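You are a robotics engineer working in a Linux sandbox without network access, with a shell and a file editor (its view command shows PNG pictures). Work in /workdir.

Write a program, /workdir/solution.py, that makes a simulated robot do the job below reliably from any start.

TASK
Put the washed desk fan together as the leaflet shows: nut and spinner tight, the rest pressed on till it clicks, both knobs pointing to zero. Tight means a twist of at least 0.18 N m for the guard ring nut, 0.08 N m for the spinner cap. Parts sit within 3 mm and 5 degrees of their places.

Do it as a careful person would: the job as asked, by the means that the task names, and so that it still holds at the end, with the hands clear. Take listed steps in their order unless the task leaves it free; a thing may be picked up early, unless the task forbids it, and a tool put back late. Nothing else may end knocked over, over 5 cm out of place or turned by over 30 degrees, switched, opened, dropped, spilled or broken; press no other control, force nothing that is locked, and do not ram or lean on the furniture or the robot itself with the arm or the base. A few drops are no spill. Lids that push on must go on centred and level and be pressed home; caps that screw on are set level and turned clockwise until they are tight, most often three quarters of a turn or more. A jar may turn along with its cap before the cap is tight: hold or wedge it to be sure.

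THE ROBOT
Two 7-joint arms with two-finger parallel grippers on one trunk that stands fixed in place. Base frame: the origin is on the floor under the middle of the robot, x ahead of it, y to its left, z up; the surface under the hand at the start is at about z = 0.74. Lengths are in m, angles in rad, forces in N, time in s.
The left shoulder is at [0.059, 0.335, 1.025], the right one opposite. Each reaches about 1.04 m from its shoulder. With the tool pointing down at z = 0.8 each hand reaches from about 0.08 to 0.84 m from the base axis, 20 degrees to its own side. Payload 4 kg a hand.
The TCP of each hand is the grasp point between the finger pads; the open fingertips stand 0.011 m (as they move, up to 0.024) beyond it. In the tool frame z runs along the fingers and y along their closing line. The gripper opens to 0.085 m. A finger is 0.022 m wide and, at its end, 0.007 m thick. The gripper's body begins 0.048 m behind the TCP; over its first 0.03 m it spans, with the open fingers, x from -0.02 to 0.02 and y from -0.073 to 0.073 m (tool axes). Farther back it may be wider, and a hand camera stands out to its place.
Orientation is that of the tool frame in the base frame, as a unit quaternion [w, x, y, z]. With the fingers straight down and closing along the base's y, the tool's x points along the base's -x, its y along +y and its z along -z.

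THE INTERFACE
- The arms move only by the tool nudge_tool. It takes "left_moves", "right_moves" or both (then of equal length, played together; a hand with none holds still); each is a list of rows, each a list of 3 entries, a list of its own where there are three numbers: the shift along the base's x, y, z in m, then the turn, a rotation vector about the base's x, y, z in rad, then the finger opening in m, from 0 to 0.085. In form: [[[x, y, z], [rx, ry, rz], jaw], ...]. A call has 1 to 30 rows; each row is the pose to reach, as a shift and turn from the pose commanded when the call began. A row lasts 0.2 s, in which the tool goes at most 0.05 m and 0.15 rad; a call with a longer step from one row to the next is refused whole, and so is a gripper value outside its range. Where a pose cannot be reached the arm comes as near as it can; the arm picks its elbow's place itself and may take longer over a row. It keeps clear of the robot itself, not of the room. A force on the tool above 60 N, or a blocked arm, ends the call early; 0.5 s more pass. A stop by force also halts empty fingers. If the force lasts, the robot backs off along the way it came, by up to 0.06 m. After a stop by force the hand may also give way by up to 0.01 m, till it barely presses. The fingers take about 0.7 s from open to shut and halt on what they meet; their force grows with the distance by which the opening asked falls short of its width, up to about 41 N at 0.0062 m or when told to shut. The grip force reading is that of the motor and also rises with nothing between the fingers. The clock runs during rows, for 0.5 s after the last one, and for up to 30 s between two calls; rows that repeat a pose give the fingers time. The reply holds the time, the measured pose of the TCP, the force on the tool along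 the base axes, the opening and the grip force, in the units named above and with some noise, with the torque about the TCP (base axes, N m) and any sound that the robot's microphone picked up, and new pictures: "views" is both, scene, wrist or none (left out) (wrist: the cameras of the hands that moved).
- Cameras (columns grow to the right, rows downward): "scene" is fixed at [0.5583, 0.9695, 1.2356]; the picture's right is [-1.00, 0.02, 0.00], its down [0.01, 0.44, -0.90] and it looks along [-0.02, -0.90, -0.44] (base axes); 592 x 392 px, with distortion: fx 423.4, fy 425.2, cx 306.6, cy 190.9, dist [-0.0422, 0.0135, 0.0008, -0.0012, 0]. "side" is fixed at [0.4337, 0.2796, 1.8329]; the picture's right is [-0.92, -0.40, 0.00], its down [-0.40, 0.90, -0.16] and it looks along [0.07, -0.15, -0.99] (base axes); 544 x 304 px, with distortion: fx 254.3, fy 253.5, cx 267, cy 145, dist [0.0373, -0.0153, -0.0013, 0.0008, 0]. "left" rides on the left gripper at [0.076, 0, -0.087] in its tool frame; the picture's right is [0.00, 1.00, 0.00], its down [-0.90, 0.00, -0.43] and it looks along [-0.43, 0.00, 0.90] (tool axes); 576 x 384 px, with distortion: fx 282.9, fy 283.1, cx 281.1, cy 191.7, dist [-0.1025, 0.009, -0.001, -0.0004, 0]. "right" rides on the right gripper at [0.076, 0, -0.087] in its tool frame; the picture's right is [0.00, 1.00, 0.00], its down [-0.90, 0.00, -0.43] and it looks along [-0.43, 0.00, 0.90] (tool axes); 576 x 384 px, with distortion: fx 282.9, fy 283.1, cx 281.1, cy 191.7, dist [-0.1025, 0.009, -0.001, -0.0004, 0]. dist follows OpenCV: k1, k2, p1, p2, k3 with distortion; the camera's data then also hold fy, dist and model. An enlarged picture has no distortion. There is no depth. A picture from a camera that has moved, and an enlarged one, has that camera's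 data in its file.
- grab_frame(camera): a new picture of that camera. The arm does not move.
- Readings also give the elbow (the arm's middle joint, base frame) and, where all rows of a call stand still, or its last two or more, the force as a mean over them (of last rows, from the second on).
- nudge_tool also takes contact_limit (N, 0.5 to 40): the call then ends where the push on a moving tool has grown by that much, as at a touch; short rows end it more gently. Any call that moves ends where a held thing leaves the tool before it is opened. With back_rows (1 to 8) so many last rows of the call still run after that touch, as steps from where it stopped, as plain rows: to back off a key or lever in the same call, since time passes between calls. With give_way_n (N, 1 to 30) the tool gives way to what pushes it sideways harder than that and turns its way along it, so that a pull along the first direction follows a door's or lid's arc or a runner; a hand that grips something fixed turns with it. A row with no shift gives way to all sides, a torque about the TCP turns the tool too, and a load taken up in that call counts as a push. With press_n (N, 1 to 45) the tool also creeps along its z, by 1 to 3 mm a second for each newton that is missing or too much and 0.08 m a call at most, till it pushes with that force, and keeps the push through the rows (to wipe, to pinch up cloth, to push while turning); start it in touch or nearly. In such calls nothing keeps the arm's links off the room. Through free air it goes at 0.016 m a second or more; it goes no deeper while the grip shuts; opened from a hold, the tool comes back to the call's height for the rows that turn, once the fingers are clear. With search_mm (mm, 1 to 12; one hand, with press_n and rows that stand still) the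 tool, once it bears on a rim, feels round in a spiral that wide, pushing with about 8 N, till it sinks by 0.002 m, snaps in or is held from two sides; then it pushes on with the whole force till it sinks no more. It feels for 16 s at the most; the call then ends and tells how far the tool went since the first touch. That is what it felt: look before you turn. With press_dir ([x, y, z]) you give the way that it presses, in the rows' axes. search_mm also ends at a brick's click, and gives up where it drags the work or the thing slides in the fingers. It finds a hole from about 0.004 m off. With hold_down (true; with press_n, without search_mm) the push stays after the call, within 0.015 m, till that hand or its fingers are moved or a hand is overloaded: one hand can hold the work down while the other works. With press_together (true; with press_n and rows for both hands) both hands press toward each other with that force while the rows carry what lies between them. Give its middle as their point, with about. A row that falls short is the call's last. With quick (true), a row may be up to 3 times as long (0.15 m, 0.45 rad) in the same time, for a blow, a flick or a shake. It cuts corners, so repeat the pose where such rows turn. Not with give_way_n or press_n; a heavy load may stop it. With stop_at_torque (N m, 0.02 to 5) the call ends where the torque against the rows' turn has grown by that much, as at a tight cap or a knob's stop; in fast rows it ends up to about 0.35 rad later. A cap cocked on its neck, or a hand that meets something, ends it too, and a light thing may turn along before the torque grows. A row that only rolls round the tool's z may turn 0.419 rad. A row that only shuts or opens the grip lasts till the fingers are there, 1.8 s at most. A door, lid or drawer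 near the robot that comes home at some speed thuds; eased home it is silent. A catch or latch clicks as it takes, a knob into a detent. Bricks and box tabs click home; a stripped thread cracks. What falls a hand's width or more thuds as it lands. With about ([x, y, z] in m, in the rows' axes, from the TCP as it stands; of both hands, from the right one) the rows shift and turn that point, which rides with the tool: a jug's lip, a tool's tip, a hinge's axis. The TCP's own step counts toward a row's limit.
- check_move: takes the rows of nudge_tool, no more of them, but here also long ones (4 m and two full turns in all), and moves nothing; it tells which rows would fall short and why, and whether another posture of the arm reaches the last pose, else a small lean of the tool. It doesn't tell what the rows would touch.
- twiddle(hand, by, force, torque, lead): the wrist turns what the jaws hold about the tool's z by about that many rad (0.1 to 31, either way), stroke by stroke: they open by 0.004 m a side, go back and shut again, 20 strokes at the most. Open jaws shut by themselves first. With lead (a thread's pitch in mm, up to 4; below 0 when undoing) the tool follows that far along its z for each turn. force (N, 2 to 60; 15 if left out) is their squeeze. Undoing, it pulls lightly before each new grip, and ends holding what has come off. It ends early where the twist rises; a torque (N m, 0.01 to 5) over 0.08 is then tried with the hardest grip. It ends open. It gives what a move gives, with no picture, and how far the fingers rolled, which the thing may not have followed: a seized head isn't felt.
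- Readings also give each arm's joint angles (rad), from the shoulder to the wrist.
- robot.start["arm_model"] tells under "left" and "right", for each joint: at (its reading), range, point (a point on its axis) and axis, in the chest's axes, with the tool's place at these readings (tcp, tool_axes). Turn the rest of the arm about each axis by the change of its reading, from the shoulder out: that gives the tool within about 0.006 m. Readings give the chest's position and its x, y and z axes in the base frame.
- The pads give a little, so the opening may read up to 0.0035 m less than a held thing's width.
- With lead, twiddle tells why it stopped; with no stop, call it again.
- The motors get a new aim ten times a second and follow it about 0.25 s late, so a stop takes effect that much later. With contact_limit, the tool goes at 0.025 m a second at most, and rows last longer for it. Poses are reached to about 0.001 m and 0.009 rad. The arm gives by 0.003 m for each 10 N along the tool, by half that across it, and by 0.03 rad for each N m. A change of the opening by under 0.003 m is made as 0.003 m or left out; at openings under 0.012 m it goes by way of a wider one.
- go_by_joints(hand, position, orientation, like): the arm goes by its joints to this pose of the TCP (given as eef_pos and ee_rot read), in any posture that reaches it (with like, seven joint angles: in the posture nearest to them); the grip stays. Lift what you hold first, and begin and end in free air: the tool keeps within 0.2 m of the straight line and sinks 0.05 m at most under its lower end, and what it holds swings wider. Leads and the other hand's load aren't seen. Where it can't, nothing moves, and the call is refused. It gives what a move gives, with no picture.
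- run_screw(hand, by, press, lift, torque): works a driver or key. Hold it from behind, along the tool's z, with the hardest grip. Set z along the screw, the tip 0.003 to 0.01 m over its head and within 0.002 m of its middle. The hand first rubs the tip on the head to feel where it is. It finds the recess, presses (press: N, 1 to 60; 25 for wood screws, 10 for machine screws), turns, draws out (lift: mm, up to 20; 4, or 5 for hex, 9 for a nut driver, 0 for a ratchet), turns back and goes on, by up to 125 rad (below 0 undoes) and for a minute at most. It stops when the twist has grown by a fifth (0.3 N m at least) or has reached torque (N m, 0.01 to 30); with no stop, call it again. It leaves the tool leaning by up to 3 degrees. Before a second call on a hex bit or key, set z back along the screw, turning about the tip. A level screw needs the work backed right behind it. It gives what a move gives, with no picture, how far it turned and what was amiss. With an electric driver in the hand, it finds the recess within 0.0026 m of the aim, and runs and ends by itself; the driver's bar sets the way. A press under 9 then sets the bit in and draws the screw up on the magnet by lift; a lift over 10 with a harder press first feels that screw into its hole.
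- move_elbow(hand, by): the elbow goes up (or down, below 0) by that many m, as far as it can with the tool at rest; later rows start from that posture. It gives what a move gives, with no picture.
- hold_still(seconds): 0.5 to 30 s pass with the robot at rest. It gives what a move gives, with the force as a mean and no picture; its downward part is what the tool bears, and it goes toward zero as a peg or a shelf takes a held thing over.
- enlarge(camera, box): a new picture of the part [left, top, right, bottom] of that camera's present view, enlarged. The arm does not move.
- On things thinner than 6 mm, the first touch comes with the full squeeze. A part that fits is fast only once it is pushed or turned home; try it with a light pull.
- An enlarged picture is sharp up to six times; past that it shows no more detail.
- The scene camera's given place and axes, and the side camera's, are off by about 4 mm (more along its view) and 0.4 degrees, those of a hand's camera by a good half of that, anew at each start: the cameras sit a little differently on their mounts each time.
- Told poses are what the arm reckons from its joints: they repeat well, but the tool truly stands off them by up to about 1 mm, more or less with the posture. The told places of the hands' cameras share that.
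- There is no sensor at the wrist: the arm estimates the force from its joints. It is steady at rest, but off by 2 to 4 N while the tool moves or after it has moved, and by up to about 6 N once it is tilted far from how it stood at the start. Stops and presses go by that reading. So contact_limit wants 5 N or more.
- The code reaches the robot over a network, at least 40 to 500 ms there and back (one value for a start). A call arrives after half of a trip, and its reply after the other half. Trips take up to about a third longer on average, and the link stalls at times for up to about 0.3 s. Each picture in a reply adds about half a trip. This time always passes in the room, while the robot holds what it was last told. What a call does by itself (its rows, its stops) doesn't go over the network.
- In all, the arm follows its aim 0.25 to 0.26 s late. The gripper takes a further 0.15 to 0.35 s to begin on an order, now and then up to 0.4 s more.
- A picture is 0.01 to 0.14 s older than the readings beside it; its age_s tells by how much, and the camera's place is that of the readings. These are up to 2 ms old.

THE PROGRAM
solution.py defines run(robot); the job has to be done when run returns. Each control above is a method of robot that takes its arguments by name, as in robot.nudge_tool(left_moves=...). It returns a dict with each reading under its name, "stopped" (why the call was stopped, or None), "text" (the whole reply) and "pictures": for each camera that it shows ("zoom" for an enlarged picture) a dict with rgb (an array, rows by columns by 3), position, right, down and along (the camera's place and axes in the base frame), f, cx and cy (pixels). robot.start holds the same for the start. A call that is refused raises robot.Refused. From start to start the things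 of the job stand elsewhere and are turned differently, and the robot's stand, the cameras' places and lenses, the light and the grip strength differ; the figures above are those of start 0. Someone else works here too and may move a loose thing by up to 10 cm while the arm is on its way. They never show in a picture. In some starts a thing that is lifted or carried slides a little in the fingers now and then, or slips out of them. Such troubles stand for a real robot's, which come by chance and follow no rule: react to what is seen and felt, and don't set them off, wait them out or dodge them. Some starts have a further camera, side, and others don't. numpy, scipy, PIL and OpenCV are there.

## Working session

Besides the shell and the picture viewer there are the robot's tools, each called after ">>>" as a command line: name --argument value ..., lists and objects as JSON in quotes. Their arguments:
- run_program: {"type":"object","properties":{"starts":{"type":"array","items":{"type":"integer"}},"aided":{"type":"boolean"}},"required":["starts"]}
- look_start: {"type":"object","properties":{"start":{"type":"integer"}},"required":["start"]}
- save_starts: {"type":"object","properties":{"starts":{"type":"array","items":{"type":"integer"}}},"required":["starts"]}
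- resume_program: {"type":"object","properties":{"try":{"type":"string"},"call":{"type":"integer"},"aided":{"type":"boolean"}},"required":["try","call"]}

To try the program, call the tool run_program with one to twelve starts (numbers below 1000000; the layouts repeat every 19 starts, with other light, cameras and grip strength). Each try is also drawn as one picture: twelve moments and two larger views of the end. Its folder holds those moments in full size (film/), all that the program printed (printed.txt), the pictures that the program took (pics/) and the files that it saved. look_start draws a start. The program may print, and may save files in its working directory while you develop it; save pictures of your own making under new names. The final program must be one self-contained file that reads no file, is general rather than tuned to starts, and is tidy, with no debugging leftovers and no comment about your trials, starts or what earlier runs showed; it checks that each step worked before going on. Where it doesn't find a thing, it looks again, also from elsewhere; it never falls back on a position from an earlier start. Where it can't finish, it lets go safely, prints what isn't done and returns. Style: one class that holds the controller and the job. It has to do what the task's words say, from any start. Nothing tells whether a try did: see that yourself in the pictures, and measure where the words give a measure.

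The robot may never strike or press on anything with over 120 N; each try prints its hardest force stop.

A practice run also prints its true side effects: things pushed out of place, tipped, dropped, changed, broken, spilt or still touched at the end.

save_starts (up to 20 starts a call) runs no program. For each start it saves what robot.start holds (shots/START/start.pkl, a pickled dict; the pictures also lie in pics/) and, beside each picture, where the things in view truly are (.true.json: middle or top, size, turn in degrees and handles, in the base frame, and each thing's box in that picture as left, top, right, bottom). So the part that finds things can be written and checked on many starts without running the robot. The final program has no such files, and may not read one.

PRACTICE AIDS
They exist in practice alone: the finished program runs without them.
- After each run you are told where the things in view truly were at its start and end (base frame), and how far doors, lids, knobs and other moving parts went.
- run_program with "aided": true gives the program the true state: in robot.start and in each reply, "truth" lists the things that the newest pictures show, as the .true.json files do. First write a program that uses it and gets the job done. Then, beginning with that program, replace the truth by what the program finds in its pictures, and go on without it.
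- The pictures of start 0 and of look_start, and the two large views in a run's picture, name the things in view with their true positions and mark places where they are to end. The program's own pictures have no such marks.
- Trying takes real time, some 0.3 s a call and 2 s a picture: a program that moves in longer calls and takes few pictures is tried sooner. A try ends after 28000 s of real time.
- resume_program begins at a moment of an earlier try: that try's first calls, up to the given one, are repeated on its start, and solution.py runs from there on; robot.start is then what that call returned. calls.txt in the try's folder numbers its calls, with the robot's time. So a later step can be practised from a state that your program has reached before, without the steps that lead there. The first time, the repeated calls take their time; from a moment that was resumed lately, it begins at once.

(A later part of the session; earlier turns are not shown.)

```bash
cd /workdir; cat > base.py <<'E'
import numpy as np, time
from scipy.spatial.transform import Rotation as Rot
from PIL import Image
def q2R(q): return Rot.from_quat([q[1],q[2],q[3],q[0]]).as_matrix()
def R2q(R):
    q=Rot.from_matrix(R).as_quat(); return [float(q[3]),float(q[0]),float(q[1]),float(q[2])]
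DOWN=np.diag([-1.,1,-1])
def Rz(a): return Rot.from_rotvec([0,0,a]).as_matrix()
def Ry(a): return Rot.from_rotvec([0,a,0]).as_matrix()
def Rx(a): return Rot.from_rotvec([a,0,0]).as_matrix()
class X:
    def __init__(s,robot):
        s.r=robot; s.last=robot.start
        s.p={h:np.array(robot.start[h+'_eef_pos']) for h in('left','right')}
        s.R={h:q2R(robot.start[h+'_ee_rot']) for h in('left','right')}
        s.jaw={h:min(.085,robot.start[h+'_finger_gap']) for h in('left','right')}
    def move(s,h,p=None,R=None,jaw=None,step=.04,**kw):
        p=s.p[h] if p is None else np.array(p,float); R=s.R[h] if R is None else R
        if jaw is not None: s.jaw[h]=jaw
        d=p-s.p[h]; rv=Rot.from_matrix(R@s.R[h].T).as_rotvec()
        n=int(max(1,np.ceil(np.linalg.norm(d)/step),np.ceil(np.linalg.norm(rv)/.14)))
        rows=[[list(d*k/n),list(rv*k/n),s.jaw[h]] for k in range(1,n+1)]
        s.last=s.r.nudge_tool(**{h+'_moves':rows},**kw)
        if s.last['stopped']:
            print('STOP',s.last['stopped']); s.p[h]=np.array(s.last[h+'_eef_pos']); s.R[h]=q2R(s.last[h+'_ee_rot'])
        else: s.p[h]=p; s.R[h]=R
        return s.last
    def zoom(s,cam,box,name=None):
        r=s.r.enlarge(camera=cam,box=box); pic=r['pictures']['zoom']
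        print(name,{k:v for k,v in pic.items() if k!='rgb'},pic['rgb'].shape)
        if name: Image.fromarray(pic['rgb']).save(name+'.png')
        return pic
    def grab(s,cam,name=None):
        r=s.r.grab_frame(camera=cam); pic=r['pictures'][cam]
        if name: Image.fromarray(pic['rgb']).save(name+'.png')
        return pic
E
cat > exp1.py <<'E'
def run(robot):
    x=X(robot)
    x.zoom('scene',[10,70,200,260],'leaf_scene')
    x.zoom('scene',[170,125,290,230],'base_scene')
    r=x.move('left',[.72,.1,1.13],Ry(-1.0)@DOWN)
    print(r['text'])
    x.grab('left','leaf0')
    x.zoom('left',[96,0,384,192],'leaf1')
    x.zoom('left',[240,0,528,192],'leaf2')
    x.zoom('left',[96,100,384,292],'leaf3')
    x.zoom('left',[240,100,528,292],'leaf4')
E
cat base.py exp1.py > solution.py
```

```text
(no output)
```

>>> run_program --starts '[0]' --aided true

```text
start 0: the program ran to its end; ended at 4 s after 8 calls; force stops 0; side effects: none; picture: runs/002_start0/film.png
truly, at the start (base frame, m): desk fan base middle [0.715, 0.056, 0.835], turned 89.0 degrees; rear fan guard middle [0.686, 0.426, 0.762], turned 179.0 degrees; fan rotor middle [0.544, -0.148, 0.758], turned -164.0 degrees; speed knob middle [0.524, 0.495, 0.752], turned -175.0 degrees; timer knob middle [0.532, 0.399, 0.752], turned -126.0 degrees; guard ring nut middle [0.702, 0.297, 0.751], turned -143.0 degrees; spinner cap middle [0.548, -0.276, 0.752], turned -27.0 degrees; front fan guard middle [0.68, -0.236, 0.771], turned -94.0 degrees; hub cover middle [0.507, 0.324, 0.753], turned -91.0 degrees; fan drying tray middle [0.621, -0.201, 0.745], turned -94.0 degrees; fan drying tray middle [0.622, 0.393, 0.745], turned -91.0 degrees
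truly, at the end (base frame, m): desk fan base middle [0.715, 0.056, 0.835], turned 89.0 degrees; rear fan guard middle [0.686, 0.426, 0.762], turned 179.0 degrees; fan rotor middle [0.544, -0.148, 0.758], turned -164.0 degrees; speed knob middle [0.524, 0.495, 0.752], turned -175.0 degrees; timer knob middle [0.532, 0.399, 0.752], turned -126.0 degrees; guard ring nut middle [0.702, 0.297, 0.751], turned -143.0 degrees; spinner cap middle [0.548, -0.276, 0.752], turned -27.0 degrees; front fan guard middle [0.68, -0.236, 0.771], turned -94.0 degrees; hub cover middle [0.507, 0.324, 0.753], turned -91.0 degrees; fan drying tray middle [0.621, -0.201, 0.745], turned -94.0 degrees; desk fan leaflet middle [0.972, 0.035, 0.873], turned -98.0 degrees
leaf_scene {'position': array([0.5583, 0.9695, 1.2356]), 'right': array([-0.9997,  0.0248,  0.    ]), 'down': array([ 0.011 ,  0.4439, -0.896 ]), 'along': array([-0.0222, -0.8957, -0.444 ]), 'f': 862.6, 'cx': 641.0, 'cy': 250.3, 'age_s': 0.119} (393, 592, 3)
base_scene {'position': array([0.5583, 0.9695, 1.2356]), 'right': array([-0.9997,  0.0248,  0.    ]), 'down': array([ 0.011 ,  0.4439, -0.896 ]), 'along': array([-0.0222, -0.8957, -0.444 ]), 'f': 1582.6, 'cx': 583.3, 'cy': 246.4, 'age_s': 0.12} (393, 592, 3)
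time_s: 2.8
left_eef_pos: [0.7201, 0.1004, 1.1298]
left_ee_rot: [0.477, -0.002, 0.879, -0.001]
left_force: [0.1, -0.8, 0.3]
left_wrist_torque: [-0.03, -0.05, 0.11]
left_finger_gap: 0.0851
left_grasp_force: 0.1
left_joint angles: [0.368, 0.424, -0.225, 1.517, 1.162, 0.583, 1.791]
left_elbow: [0.2231, 0.273, 1.4089]
right_eef_pos: [0.4446, -0.1162, 1.0402]
right_ee_rot: [-0.001, 0.0, 1.0, 0.0]
right_force: [-0.7, -1.9, -1.4]
right_wrist_torque: [0.23, -0.09, 0.02]
right_finger_gap: 0.0851
right_grasp_force: 0.1
right_joint angles: [0.108, 0.386, -0.581, 1.466, 0.213, 1.354, 2.44]
right_elbow: [0.2149, -0.3198, 1.4161]
left joints allow a turn about the tool's z of: [1.222, -6.283]
chest position: [-0.0, -0.0, 1.0249]
chest axes: [[1.0, 0.0, 0.0], [0.0, 1.0, 0.0], [0.0, 0.0, 1.0]]
leaf1 {'position': array([0.605 , 0.0996, 1.1137]), 'right': array([-0.0025,  1.    , -0.0021]), 'down': array([0.1261, 0.0023, 0.992 ]), 'along': array([ 0.992 ,  0.0022, -0.1261]), 'f': 510.9, 'cx': 373.9, 'cy': 383.2, 'age_s': 0.132} (384, 576, 3)
leaf2 {'position': array([0.605 , 0.0997, 1.1137]), 'right': array([-0.0023,  1.    , -0.0018]), 'down': array([0.1257, 0.002 , 0.9921]), 'along': array([ 0.9921,  0.002 , -0.1257]), 'f': 484.6, 'cx': 77.3, 'cy': 382.9, 'age_s': 0.123} (384, 576, 3)
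leaf3 {'position': array([0.605 , 0.0998, 1.1137]), 'right': array([-0.0023,  1.    , -0.0018]), 'down': array([0.1256, 0.002 , 0.9921]), 'along': array([ 0.9921,  0.002 , -0.1256]), 'f': 532.7, 'cx': 373.7, 'cy': 182.6, 'age_s': 0.133} (384, 576, 3)
leaf4 {'position': array([0.605 , 0.0998, 1.1137]), 'right': array([-0.0023,  1.    , -0.0018]), 'down': array([0.1255, 0.0021, 0.9921]), 'along': array([ 0.9921,  0.002 , -0.1255]), 'f': 508.6, 'cx': 77.5, 'cy': 182.2, 'age_s': 0.11} (384, 576, 3)
```

```bash
cd /workdir; ls -R runs/002_start0; cat runs/002_start0/calls.txt
```

```text
runs/002_start0:
base_scene.png
calls.txt
film
film.png
leaf0.png
leaf1.png
leaf2.png
leaf3.png
leaf4.png
leaf_scene.png
pics
printed.txt
solution.py

runs/002_start0/film:
00_0s.png
01_0s.png
02_0s.png
03_0s.png
04_0s.png
05_0s.png
06_4s.png
07_4s.png
08_4s.png
09_4s.png
10_4s.png
11_4s.png

runs/002_start0/pics:
000_left.json
000_left.png
000_right.json
000_right.png
000_scene.json
000_scene.png
000_side.json
000_side.png
001_zoom.json
001_zoom.png
002_zoom.json
002_zoom.png
004_left.json
004_left.png
005_zoom.json
005_zoom.png
006_zoom.json
006_zoom.png
007_zoom.json
007_zoom.png
008_zoom.json
008_zoom.png
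1 0.1 s enlarge
2 0.3 s enlarge
3 2.8 s nudge_tool
4 2.8 s grab_frame
5 3.0 s enlarge
6 3.2 s enlarge
7 3.4 s enlarge
8 3.6 s enlarge
```

View /workdir/runs/002_start0/film.png

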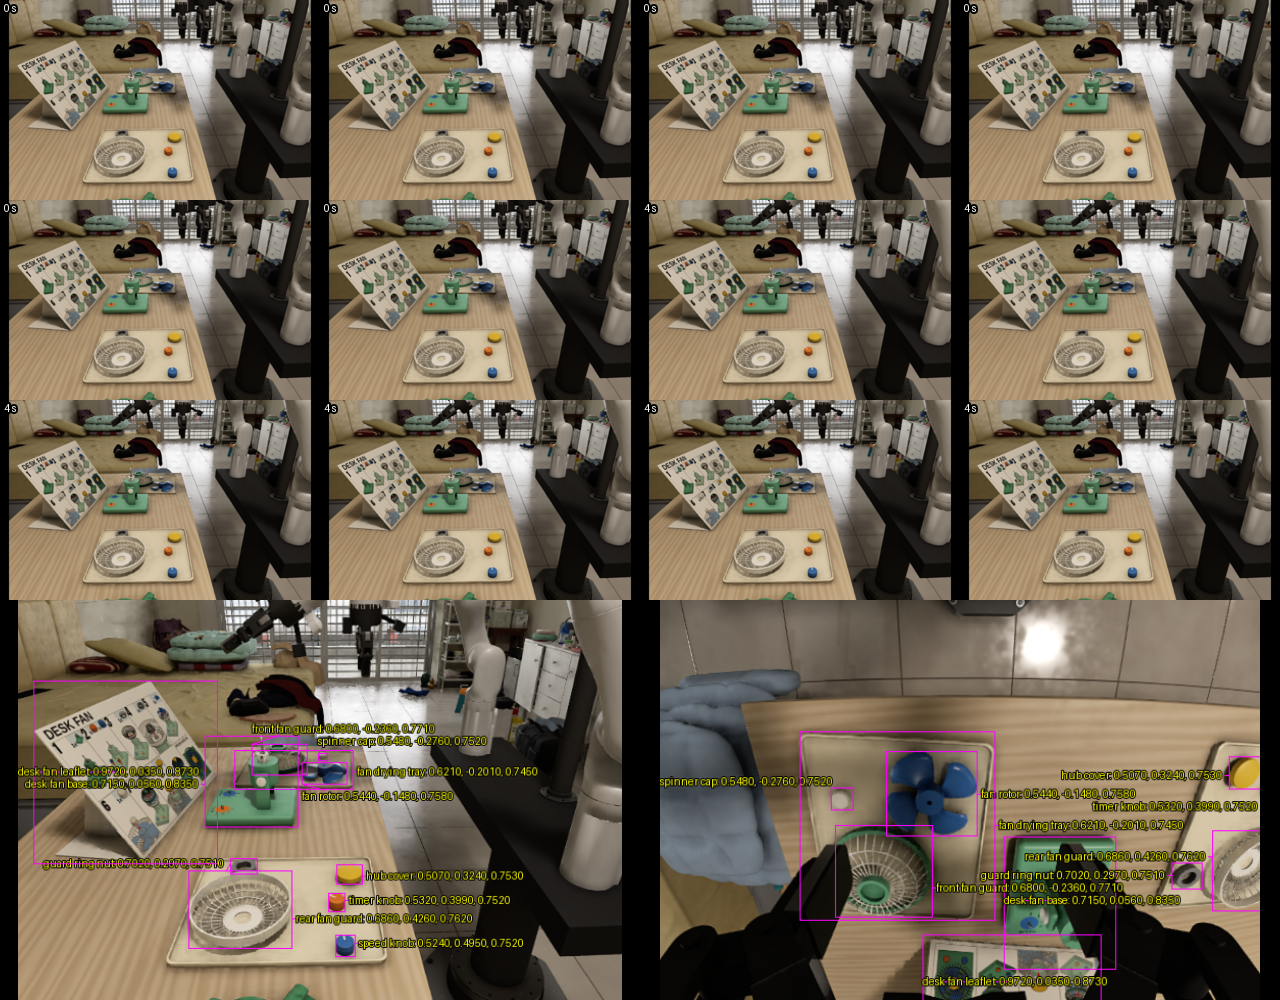

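```bash
cd /workdir; cat > mont.py <<'E'
import sys
from PIL import Image, ImageDraw
def mont(files,out,cols=2,scale=1.0):
    ims=[Image.open(f).convert('RGB') for f in files]
    ims=[i.resize((int(i.width*scale),int(i.height*scale)),Image.LANCZOS) for i in ims]
    w=max(i.width for i in ims);h=max(i.height for i in ims)
    rows=(len(ims)+cols-1)//cols
    M=Image.new('RGB',(w*cols,h*rows))
    for k,i in enumerate(ims):
        M.paste(i,((k%cols)*w,(k//cols)*h))
        ImageDraw.Draw(M).text(((k%cols)*w+3,(k//cols)*h+3),'/'.join(files[k].split('/')[-3:])[-40:],fill=(255,0,255))
    M.save(out)
if __name__=='__main__':
    mont(sys.argv[4:],sys.argv[1],int(sys.argv[2]),float(sys.argv[3]))
E
cd runs/002_start0; python3 ../../mont.py /tmp/m.png 2 1 leaf_scene.png base_scene.png leaf0.png leaf1.png leaf3.png leaf4.png
```

```text
(no output)
```

View /tmp/m.png

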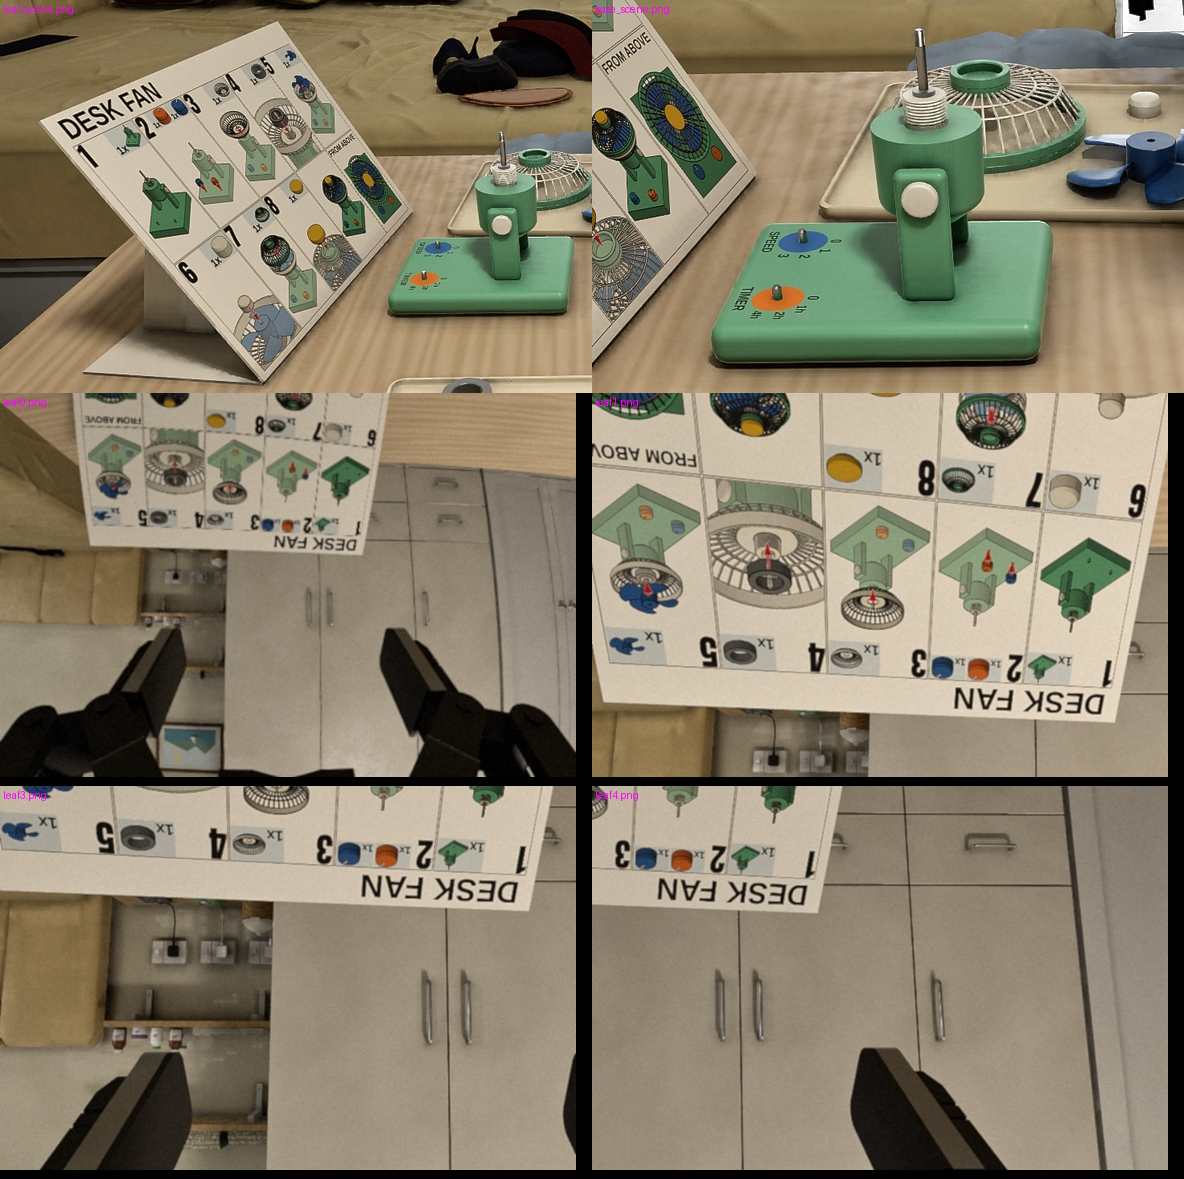

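```bash
cd /workdir; cat >> base.py <<'E'
    def campose(s,h,target,dist,R):
        """TCP position so that the camera axis passes through target"""
        along=R@np.array([-.4305,0,.9026]); c=np.array(target)-along*dist
        return c-R@np.array([.076,0,-.087])
    def proj(s,pic,P):
        d=np.array(P)-pic['position']; z=d@pic['along']; u=d@pic['right']/z; v=d@pic['down']/z
        if 'dist' in pic:
            k1,k2,p1,p2,k3=pic['dist']; r2=u*u+v*v; k=1+k1*r2+k2*r2*r2
            u,v=u*k+2*p1*u*v+p2*(r2+2*u*u),v*k+p1*(r2+2*v*v)+2*p2*u*v
        return np.array([pic['cx']+pic['f']*u,pic['cy']+pic.get('fy',pic['f'])*v]),z
    def zoomat(s,cam,pic,P,size,name):
        uv,z=s.proj(pic,P); hh=max(32,size/z*pic['f']/2); w=hh*1.5
        return s.zoom(cam,[int(uv[0]-w),int(uv[1]-hh),int(uv[0]+w),int(uv[1]+hh)],name)
E
cat > exp1.py <<'E'
def run(robot):
    x=X(robot)
    R=Ry(-.45)@DOWN
    x.move('left',x.campose('left',[.972,.035,.873],.40,R),R)
    pic=x.grab('left','leaf0')
    import itertools
    for j,z in enumerate([.055,-.065]):
        for i,y in enumerate([.135,0,-.135]):
            ax=np.array([np.sin(np.radians(8)),np.cos(np.radians(8)),0])
            up=np.array([.57*np.cos(.14),-.57*np.sin(.14),.82])
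            x.zoomat('left',pic,np.array([.972,.035,.873])+ax*y+up*z,.14,f'leaf{j}{i}')
    # base
    x.move('left',[.6,.1,1.1],DOWN)
    x.move('left',x.campose('left',[.69,.056,.93],.17,DOWN),DOWN)
    pic=x.grab('left','b0')
    x.zoomat('left',pic,[.69,.056,.91],.06,'b1')
    x.zoomat('left',pic,[.785,.056,.77],.12,'b2')
    R=Ry(.44)@DOWN
    x.move('left',x.campose('left',[.69,.056,.93],.17,R),R)
    pic=x.grab('left','b3')
    x.zoomat('left',pic,[.69,.056,.91],.05,'b4')
    x.zoomat('left',pic,[.785,.02,.77],.05,'b5')
    x.zoomat('left',pic,[.785,.09,.77],.05,'b6')
    x.move('left',[.6,.3,1.05],DOWN)
    T={'rear':([.686,.426,.76],.17),'speed':([.524,.495,.752],.04),'timer':([.532,.399,.752],.04),'nut':([.702,.297,.751],.06),'hub':([.507,.324,.753],.06)}
    for n,(P,sz) in T.items():
        for k,a in enumerate([0,.44]):
            R=Ry(a)@DOWN
            x.move('left',x.campose('left',P,.22 if n=='rear' else .19,R),R)
            pic=x.grab('left'); x.zoomat('left',pic,P,sz,f'{n}{k}')
            if n=='rear': x.zoomat('left',pic,P,.07,f'{n}c{k}')
    T={'rotor':([.544,-.148,.765],.14),'spin':([.548,-.276,.752],.04),'front':([.68,-.236,.771],.18)}
    for n,(P,sz) in T.items():
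        for k,a in enumerate([0,.44]):
            R=Ry(a)@DOWN
            x.move('right',x.campose('right',P,.24 if n=='front' else .2,R),R)
            pic=x.grab('right'); x.zoomat('right',pic,P,sz,f'{n}{k}')
            if n!='spin': x.zoomat('right',pic,np.array(P)+[0,0,.01 if n=='rotor' else .025],.05 if n=='rotor' else .07,f'{n}c{k}')
E
cat base.py exp1.py > solution.py
```

```text
(no output)
```

>>> run_program --starts '[0]'

```text
start 0: the program ran to its end; ended at 48 s after 73 calls; force stops 0; side effects: none; picture: runs/003_start0/film.png
truly, at the start (base frame, m): desk fan base middle [0.715, 0.056, 0.835], turned 89.0 degrees; rear fan guard middle [0.686, 0.426, 0.762], turned 179.0 degrees; fan rotor middle [0.544, -0.148, 0.758], turned -164.0 degrees; speed knob middle [0.524, 0.495, 0.752], turned -175.0 degrees; timer knob middle [0.532, 0.399, 0.752], turned -126.0 degrees; guard ring nut middle [0.702, 0.297, 0.751], turned -143.0 degrees; spinner cap middle [0.548, -0.276, 0.752], turned -27.0 degrees; front fan guard middle [0.68, -0.236, 0.771], turned -94.0 degrees; hub cover middle [0.507, 0.324, 0.753], turned -91.0 degrees; fan drying tray middle [0.621, -0.201, 0.745], turned -94.0 degrees; fan drying tray middle [0.622, 0.393, 0.745], turned -91.0 degrees
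truly, at the end (base frame, m): desk fan base middle [0.715, 0.056, 0.835], turned 89.0 degrees; rear fan guard middle [0.686, 0.426, 0.762], turned 179.0 degrees; fan rotor middle [0.544, -0.148, 0.758], turned -164.0 degrees; speed knob middle [0.524, 0.495, 0.752], turned -175.0 degrees; timer knob middle [0.532, 0.399, 0.752], turned -126.0 degrees; guard ring nut middle [0.702, 0.297, 0.751], turned -143.0 degrees; spinner cap middle [0.548, -0.276, 0.752], turned -27.0 degrees; front fan guard middle [0.68, -0.236, 0.771], turned -94.0 degrees; hub cover middle [0.507, 0.324, 0.753], turned -91.0 degrees; fan drying tray middle [0.621, -0.201, 0.745], turned -94.0 degrees; fan drying tray middle [0.622, 0.393, 0.745], turned -91.0 degrees; green toddler t-shirt middle [0.649, 0.67, 0.762], its own corners (two of the hem, then the upper outer ends) [[0.695, 0.614, 0.756], [0.663, 0.617, 0.741], [0.678, 0.673, 0.741], [0.546, 0.616, 0.741]], the middle of its top edge [0.634, 0.704, 0.744], 23% lying open; desk fan leaflet middle [0.972, 0.035, 0.873], turned -98.0 degrees
.291e-01]), 'along': array([ 4.291e-01,  7.000e-04, -9.033e-01]), 'f': 522.3, 'cx': 294.1, 'cy': 193.8, 'age_s': 0.126} (384, 576, 3)
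rotorc0 {'position': array([ 0.4589, -0.1463,  0.9451]), 'right': array([-0.e+00,  1.e+00,  7.e-04]), 'down': array([ 9.028e-01, -3.000e-04,  4.301e-01]), 'along': array([ 4.301e-01,  6.000e-04, -9.028e-01]), 'f': 1445.8, 'cx': 303.8, 'cy': 164.6, 'age_s': 0.113} (384, 576, 3)
rotor1 {'position': array([ 0.5436, -0.1461,  0.9646]), 'right': array([-1.e-03,  1.e+00, -5.e-04]), 'down': array([1.    , 0.001 , 0.0044]), 'along': array([ 4.4e-03, -5.0e-04, -1.0e+00]), 'f': 525.0, 'cx': 293.0, 'cy': 194.9, 'age_s': 0.117} (384, 576, 3)
rotorc1 {'position': array([ 0.5438, -0.1462,  0.9643]), 'right': array([-7.0e-04,  1.0e+00, -1.1e-03]), 'down': array([1.0e+00, 7.0e-04, 4.4e-03]), 'along': array([ 0.0044, -0.0011, -1.    ]), 'f': 1439.9, 'cx': 303.7, 'cy': 198.0, 'age_s': 0.118} (384, 576, 3)
spin0 {'position': array([ 0.4629, -0.2743,  0.9325]), 'right': array([-2.0e-04,  1.0e+00, -1.7e-03]), 'down': array([9.019e-01, 9.000e-04, 4.320e-01]), 'along': array([ 0.432 , -0.0014, -0.9019]), 'f': 1690.2, 'cx': 300.6, 'cy': 208.1, 'age_s': 0.135} (384, 576, 3)
spin1 {'position': array([ 0.5476, -0.2748,  0.9515]), 'right': array([0.0027, 1.    , 0.0028]), 'down': array([ 1.    , -0.0027,  0.008 ]), 'along': array([ 0.008 ,  0.0027, -1.    ]), 'f': 1688.4, 'cx': 306.8, 'cy': 208.0, 'age_s': 0.129} (384, 576, 3)
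front0 {'position': array([ 0.577 , -0.2351,  0.9873]), 'right': array([-0.0021,  1.    ,  0.0042]), 'down': array([9.01e-01, 1.00e-04, 4.34e-01]), 'along': array([ 0.4339,  0.0046, -0.9009]), 'f': 484.6, 'cx': 292.6, 'cy': 193.7, 'age_s': 0.136} (384, 576, 3)
frontc0 {'position': array([ 0.5771, -0.2348,  0.9877]), 'right': array([-0.0024,  1.    ,  0.0048]), 'down': array([9.008e-01, 1.000e-04, 4.343e-01]), 'along': array([ 0.4342,  0.0053, -0.9008]), 'f': 1176.2, 'cx': 298.9, 'cy': 137.7, 'age_s': 0.126} (384, 576, 3)
front1 {'position': array([ 0.637 , -0.2345,  1.0025]), 'right': array([ 0.0022,  1.    , -0.0012]), 'down': array([ 0.9842, -0.002 ,  0.1773]), 'along': array([ 0.1773, -0.0015, -0.9842]), 'f': 476.2, 'cx': 291.7, 'cy': 189.1, 'age_s': 0.109} (384, 576, 3)
frontc1 {'position': array([ 0.637 , -0.2345,  1.0026]), 'right': array([ 0.0023,  1.    , -0.0012]), 'down': array([ 0.9841, -0.002 ,  0.1774]), 'along': array([ 0.1774, -0.0015, -0.9841]), 'f': 1145.3, 'cx': 296.5, 'cy': 161.7, 'age_s': 0.109} (384, 576, 3)
```

```bash
cd /workdir/runs/003_start0; python3 - <<'E'
from PIL import Image
M=Image.new('RGB',(576*3,384*2))
for j in range(2):
    for i in range(3):
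        M.paste(Image.open(f'leaf{j}{i}.png').rotate(180),(576*i,384*j))
M.save('/tmp/leaf.png')
E
python3 ../../mont.py /tmp/m.png 3 1 b0.png b1.png b2.png b4.png b5.png b6.png
```

```text
(no output)
```

View /tmp/leaf.png

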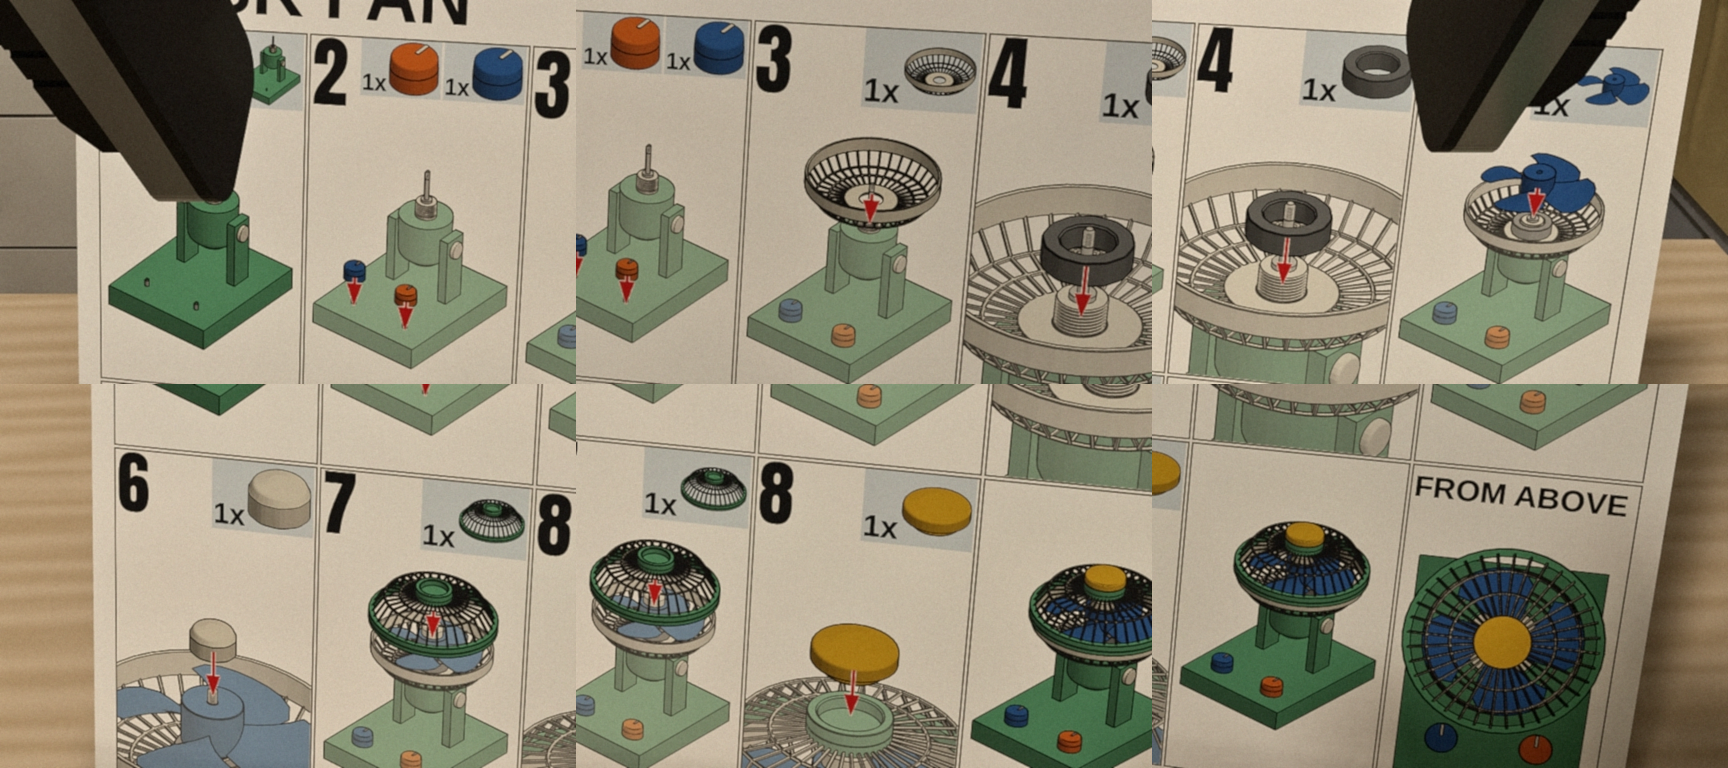

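View /tmp/m.png

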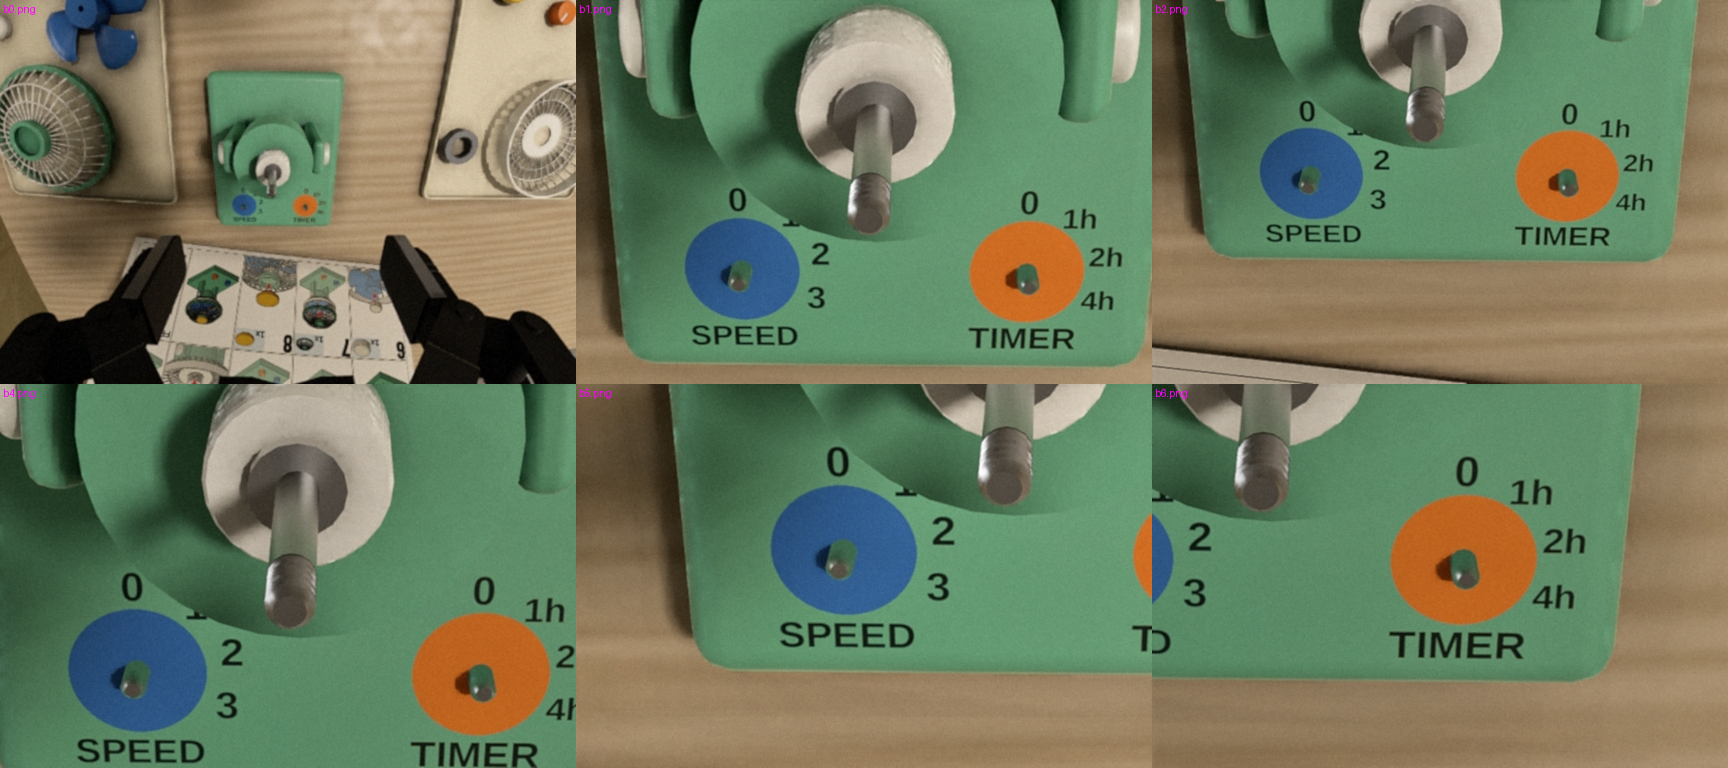

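```bash
cd /workdir/runs/003_start0; python3 ../../mont.py /tmp/m.png 4 .8 rear0.png rear1.png rearc0.png rearc1.png speed0.png speed1.png timer0.png timer1.png nut0.png nut1.png hub0.png hub1.png;  python3 ../../mont.py /tmp/m2.png 4 .8 rotor0.png rotor1.png rotorc0.png rotorc1.png front0.png front1.png frontc0.png frontc1.png spin0.png spin1.png; grep -n STOP printed.txt
```

```text
(no output)
```

View /tmp/m.png

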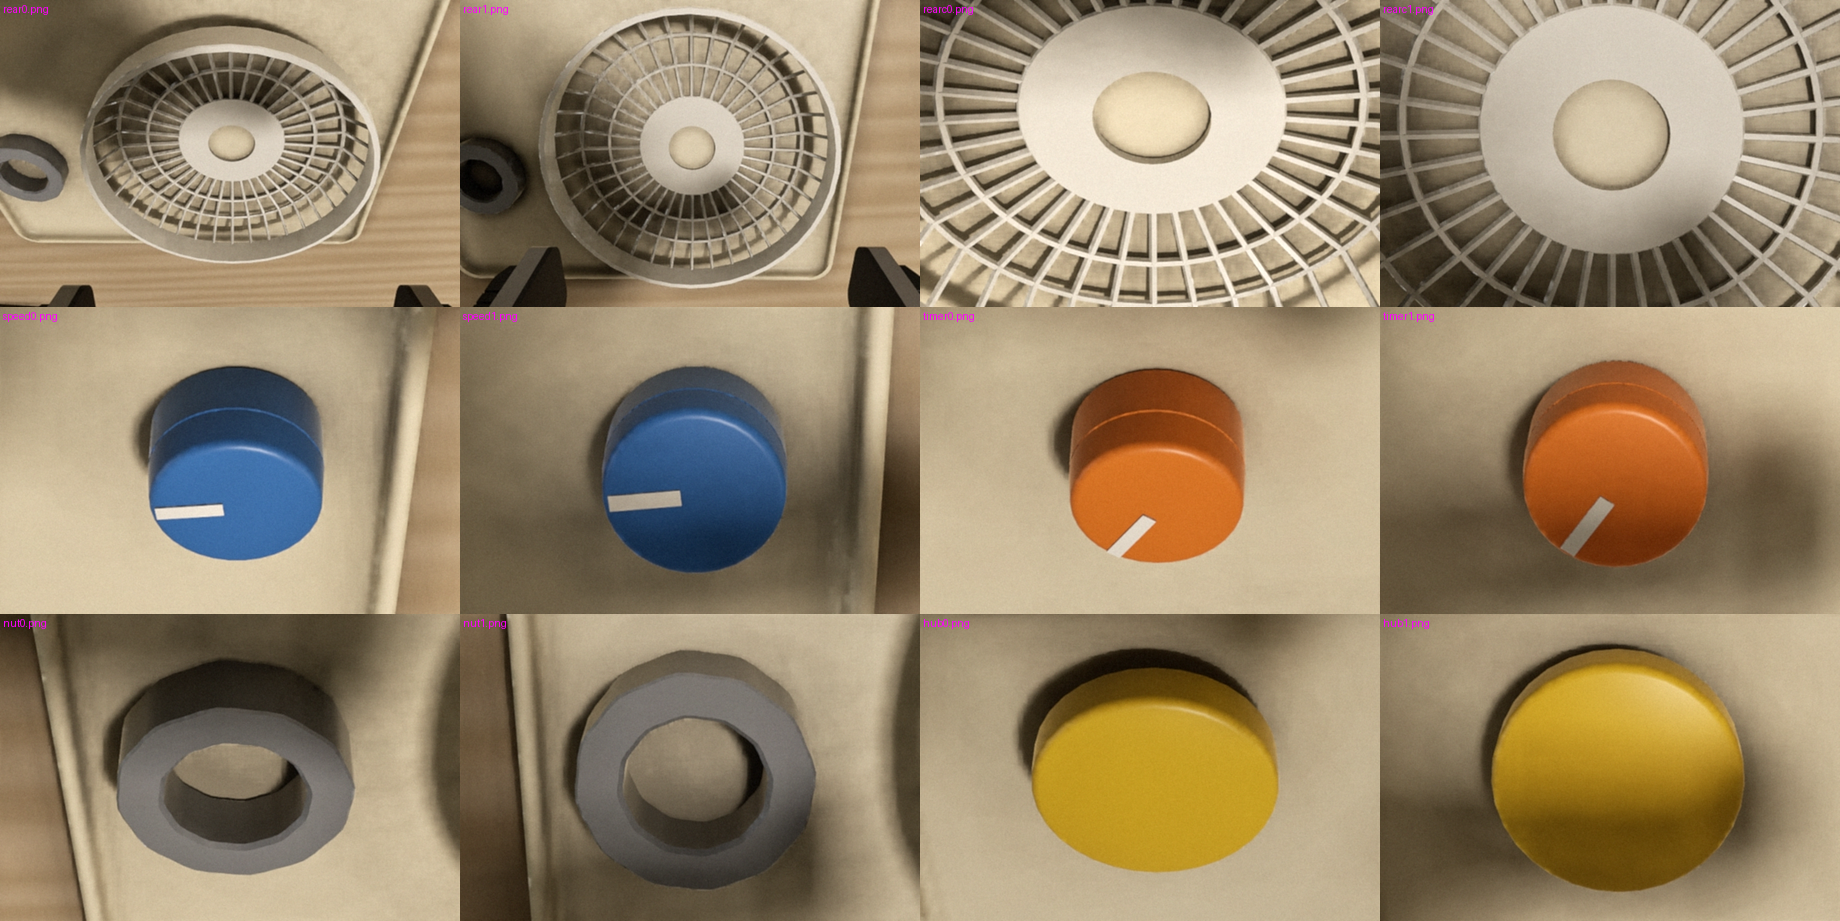

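View /tmp/m2.png

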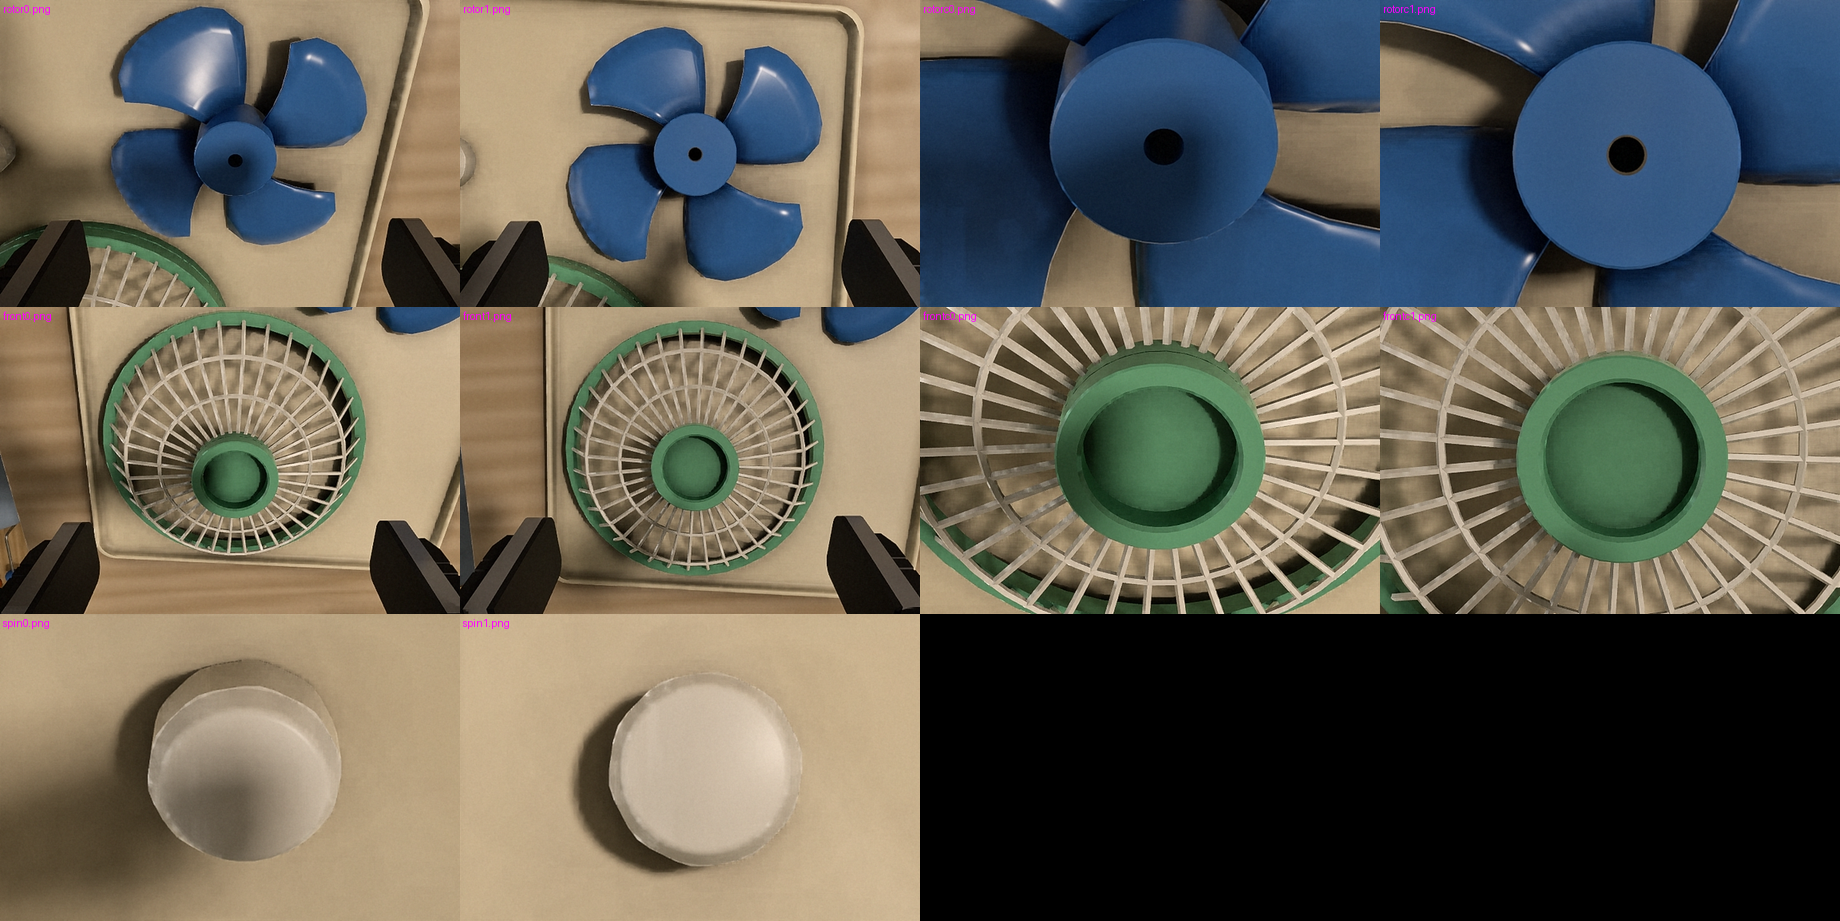

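```bash
cd /workdir; python3 - <<'E'
import pickle
from PIL import Image, ImageDraw
for cam in ['scene','left','right','side']:
    M=Image.new('RGB',(400*5,267*4))
    for i in range(19):
        s=pickle.load(open(f'shots/{i}/start.pkl','rb'))
        im=Image.fromarray(s['pictures'][cam]['rgb']); print(i,cam,im.size,s['pictures'][cam]['f'],s['pictures'][cam]['dist']) if cam=='left' else None
        im.thumbnail((400,267),Image.LANCZOS); ImageDraw.Draw(im).text((3,3),str(i),fill=(255,0,255))
        M.paste(im,(400*(i%5),267*(i//5)))
    M.save(f'/tmp/all_{cam}.png')
E
```

```text
0 left (576, 384) 282.9 [-0.1025  0.009  -0.001  -0.0004  0.    ]
1 left (576, 384) 282.9 [-0.1025  0.009  -0.001  -0.0004  0.    ]
2 left (576, 384) 282.9 [-0.1025  0.009  -0.001  -0.0004  0.    ]
3 left (576, 384) 282.9 [-0.1025  0.009  -0.001  -0.0004  0.    ]
4 left (576, 384) 282.9 [-0.1025  0.009  -0.001  -0.0004  0.    ]
5 left (576, 384) 282.9 [-0.1025  0.009  -0.001  -0.0004  0.    ]
6 left (576, 384) 282.9 [-0.1025  0.009  -0.001  -0.0004  0.    ]
7 left (576, 384) 282.9 [-0.1025  0.009  -0.001  -0.0004  0.    ]
8 left (576, 384) 282.9 [-0.1025  0.009  -0.001  -0.0004  0.    ]
9 left (576, 384) 282.9 [-0.1025  0.009  -0.001  -0.0004  0.    ]
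10 left (576, 384) 282.9 [-0.1025  0.009  -0.001  -0.0004  0.    ]
11 left (576, 384) 282.9 [-0.1025  0.009  -0.001  -0.0004  0.    ]
12 left (576, 384) 282.9 [-0.1025  0.009  -0.001  -0.0004  0.    ]
13 left (576, 384) 282.9 [-0.1025  0.009  -0.001  -0.0004  0.    ]
14 left (576, 384) 282.9 [-0.1025  0.009  -0.001  -0.0004  0.    ]
15 left (576, 384) 282.9 [-0.1025  0.009  -0.001  -0.0004  0.    ]
16 left (576, 384) 282.9 [-0.1025  0.009  -0.001  -0.0004  0.    ]
17 left (576, 384) 282.9 [-0.1025  0.009  -0.001  -0.0004  0.    ]
18 left (576, 384) 282.9 [-0.1025  0.009  -0.001  -0.0004  0.    ]
```

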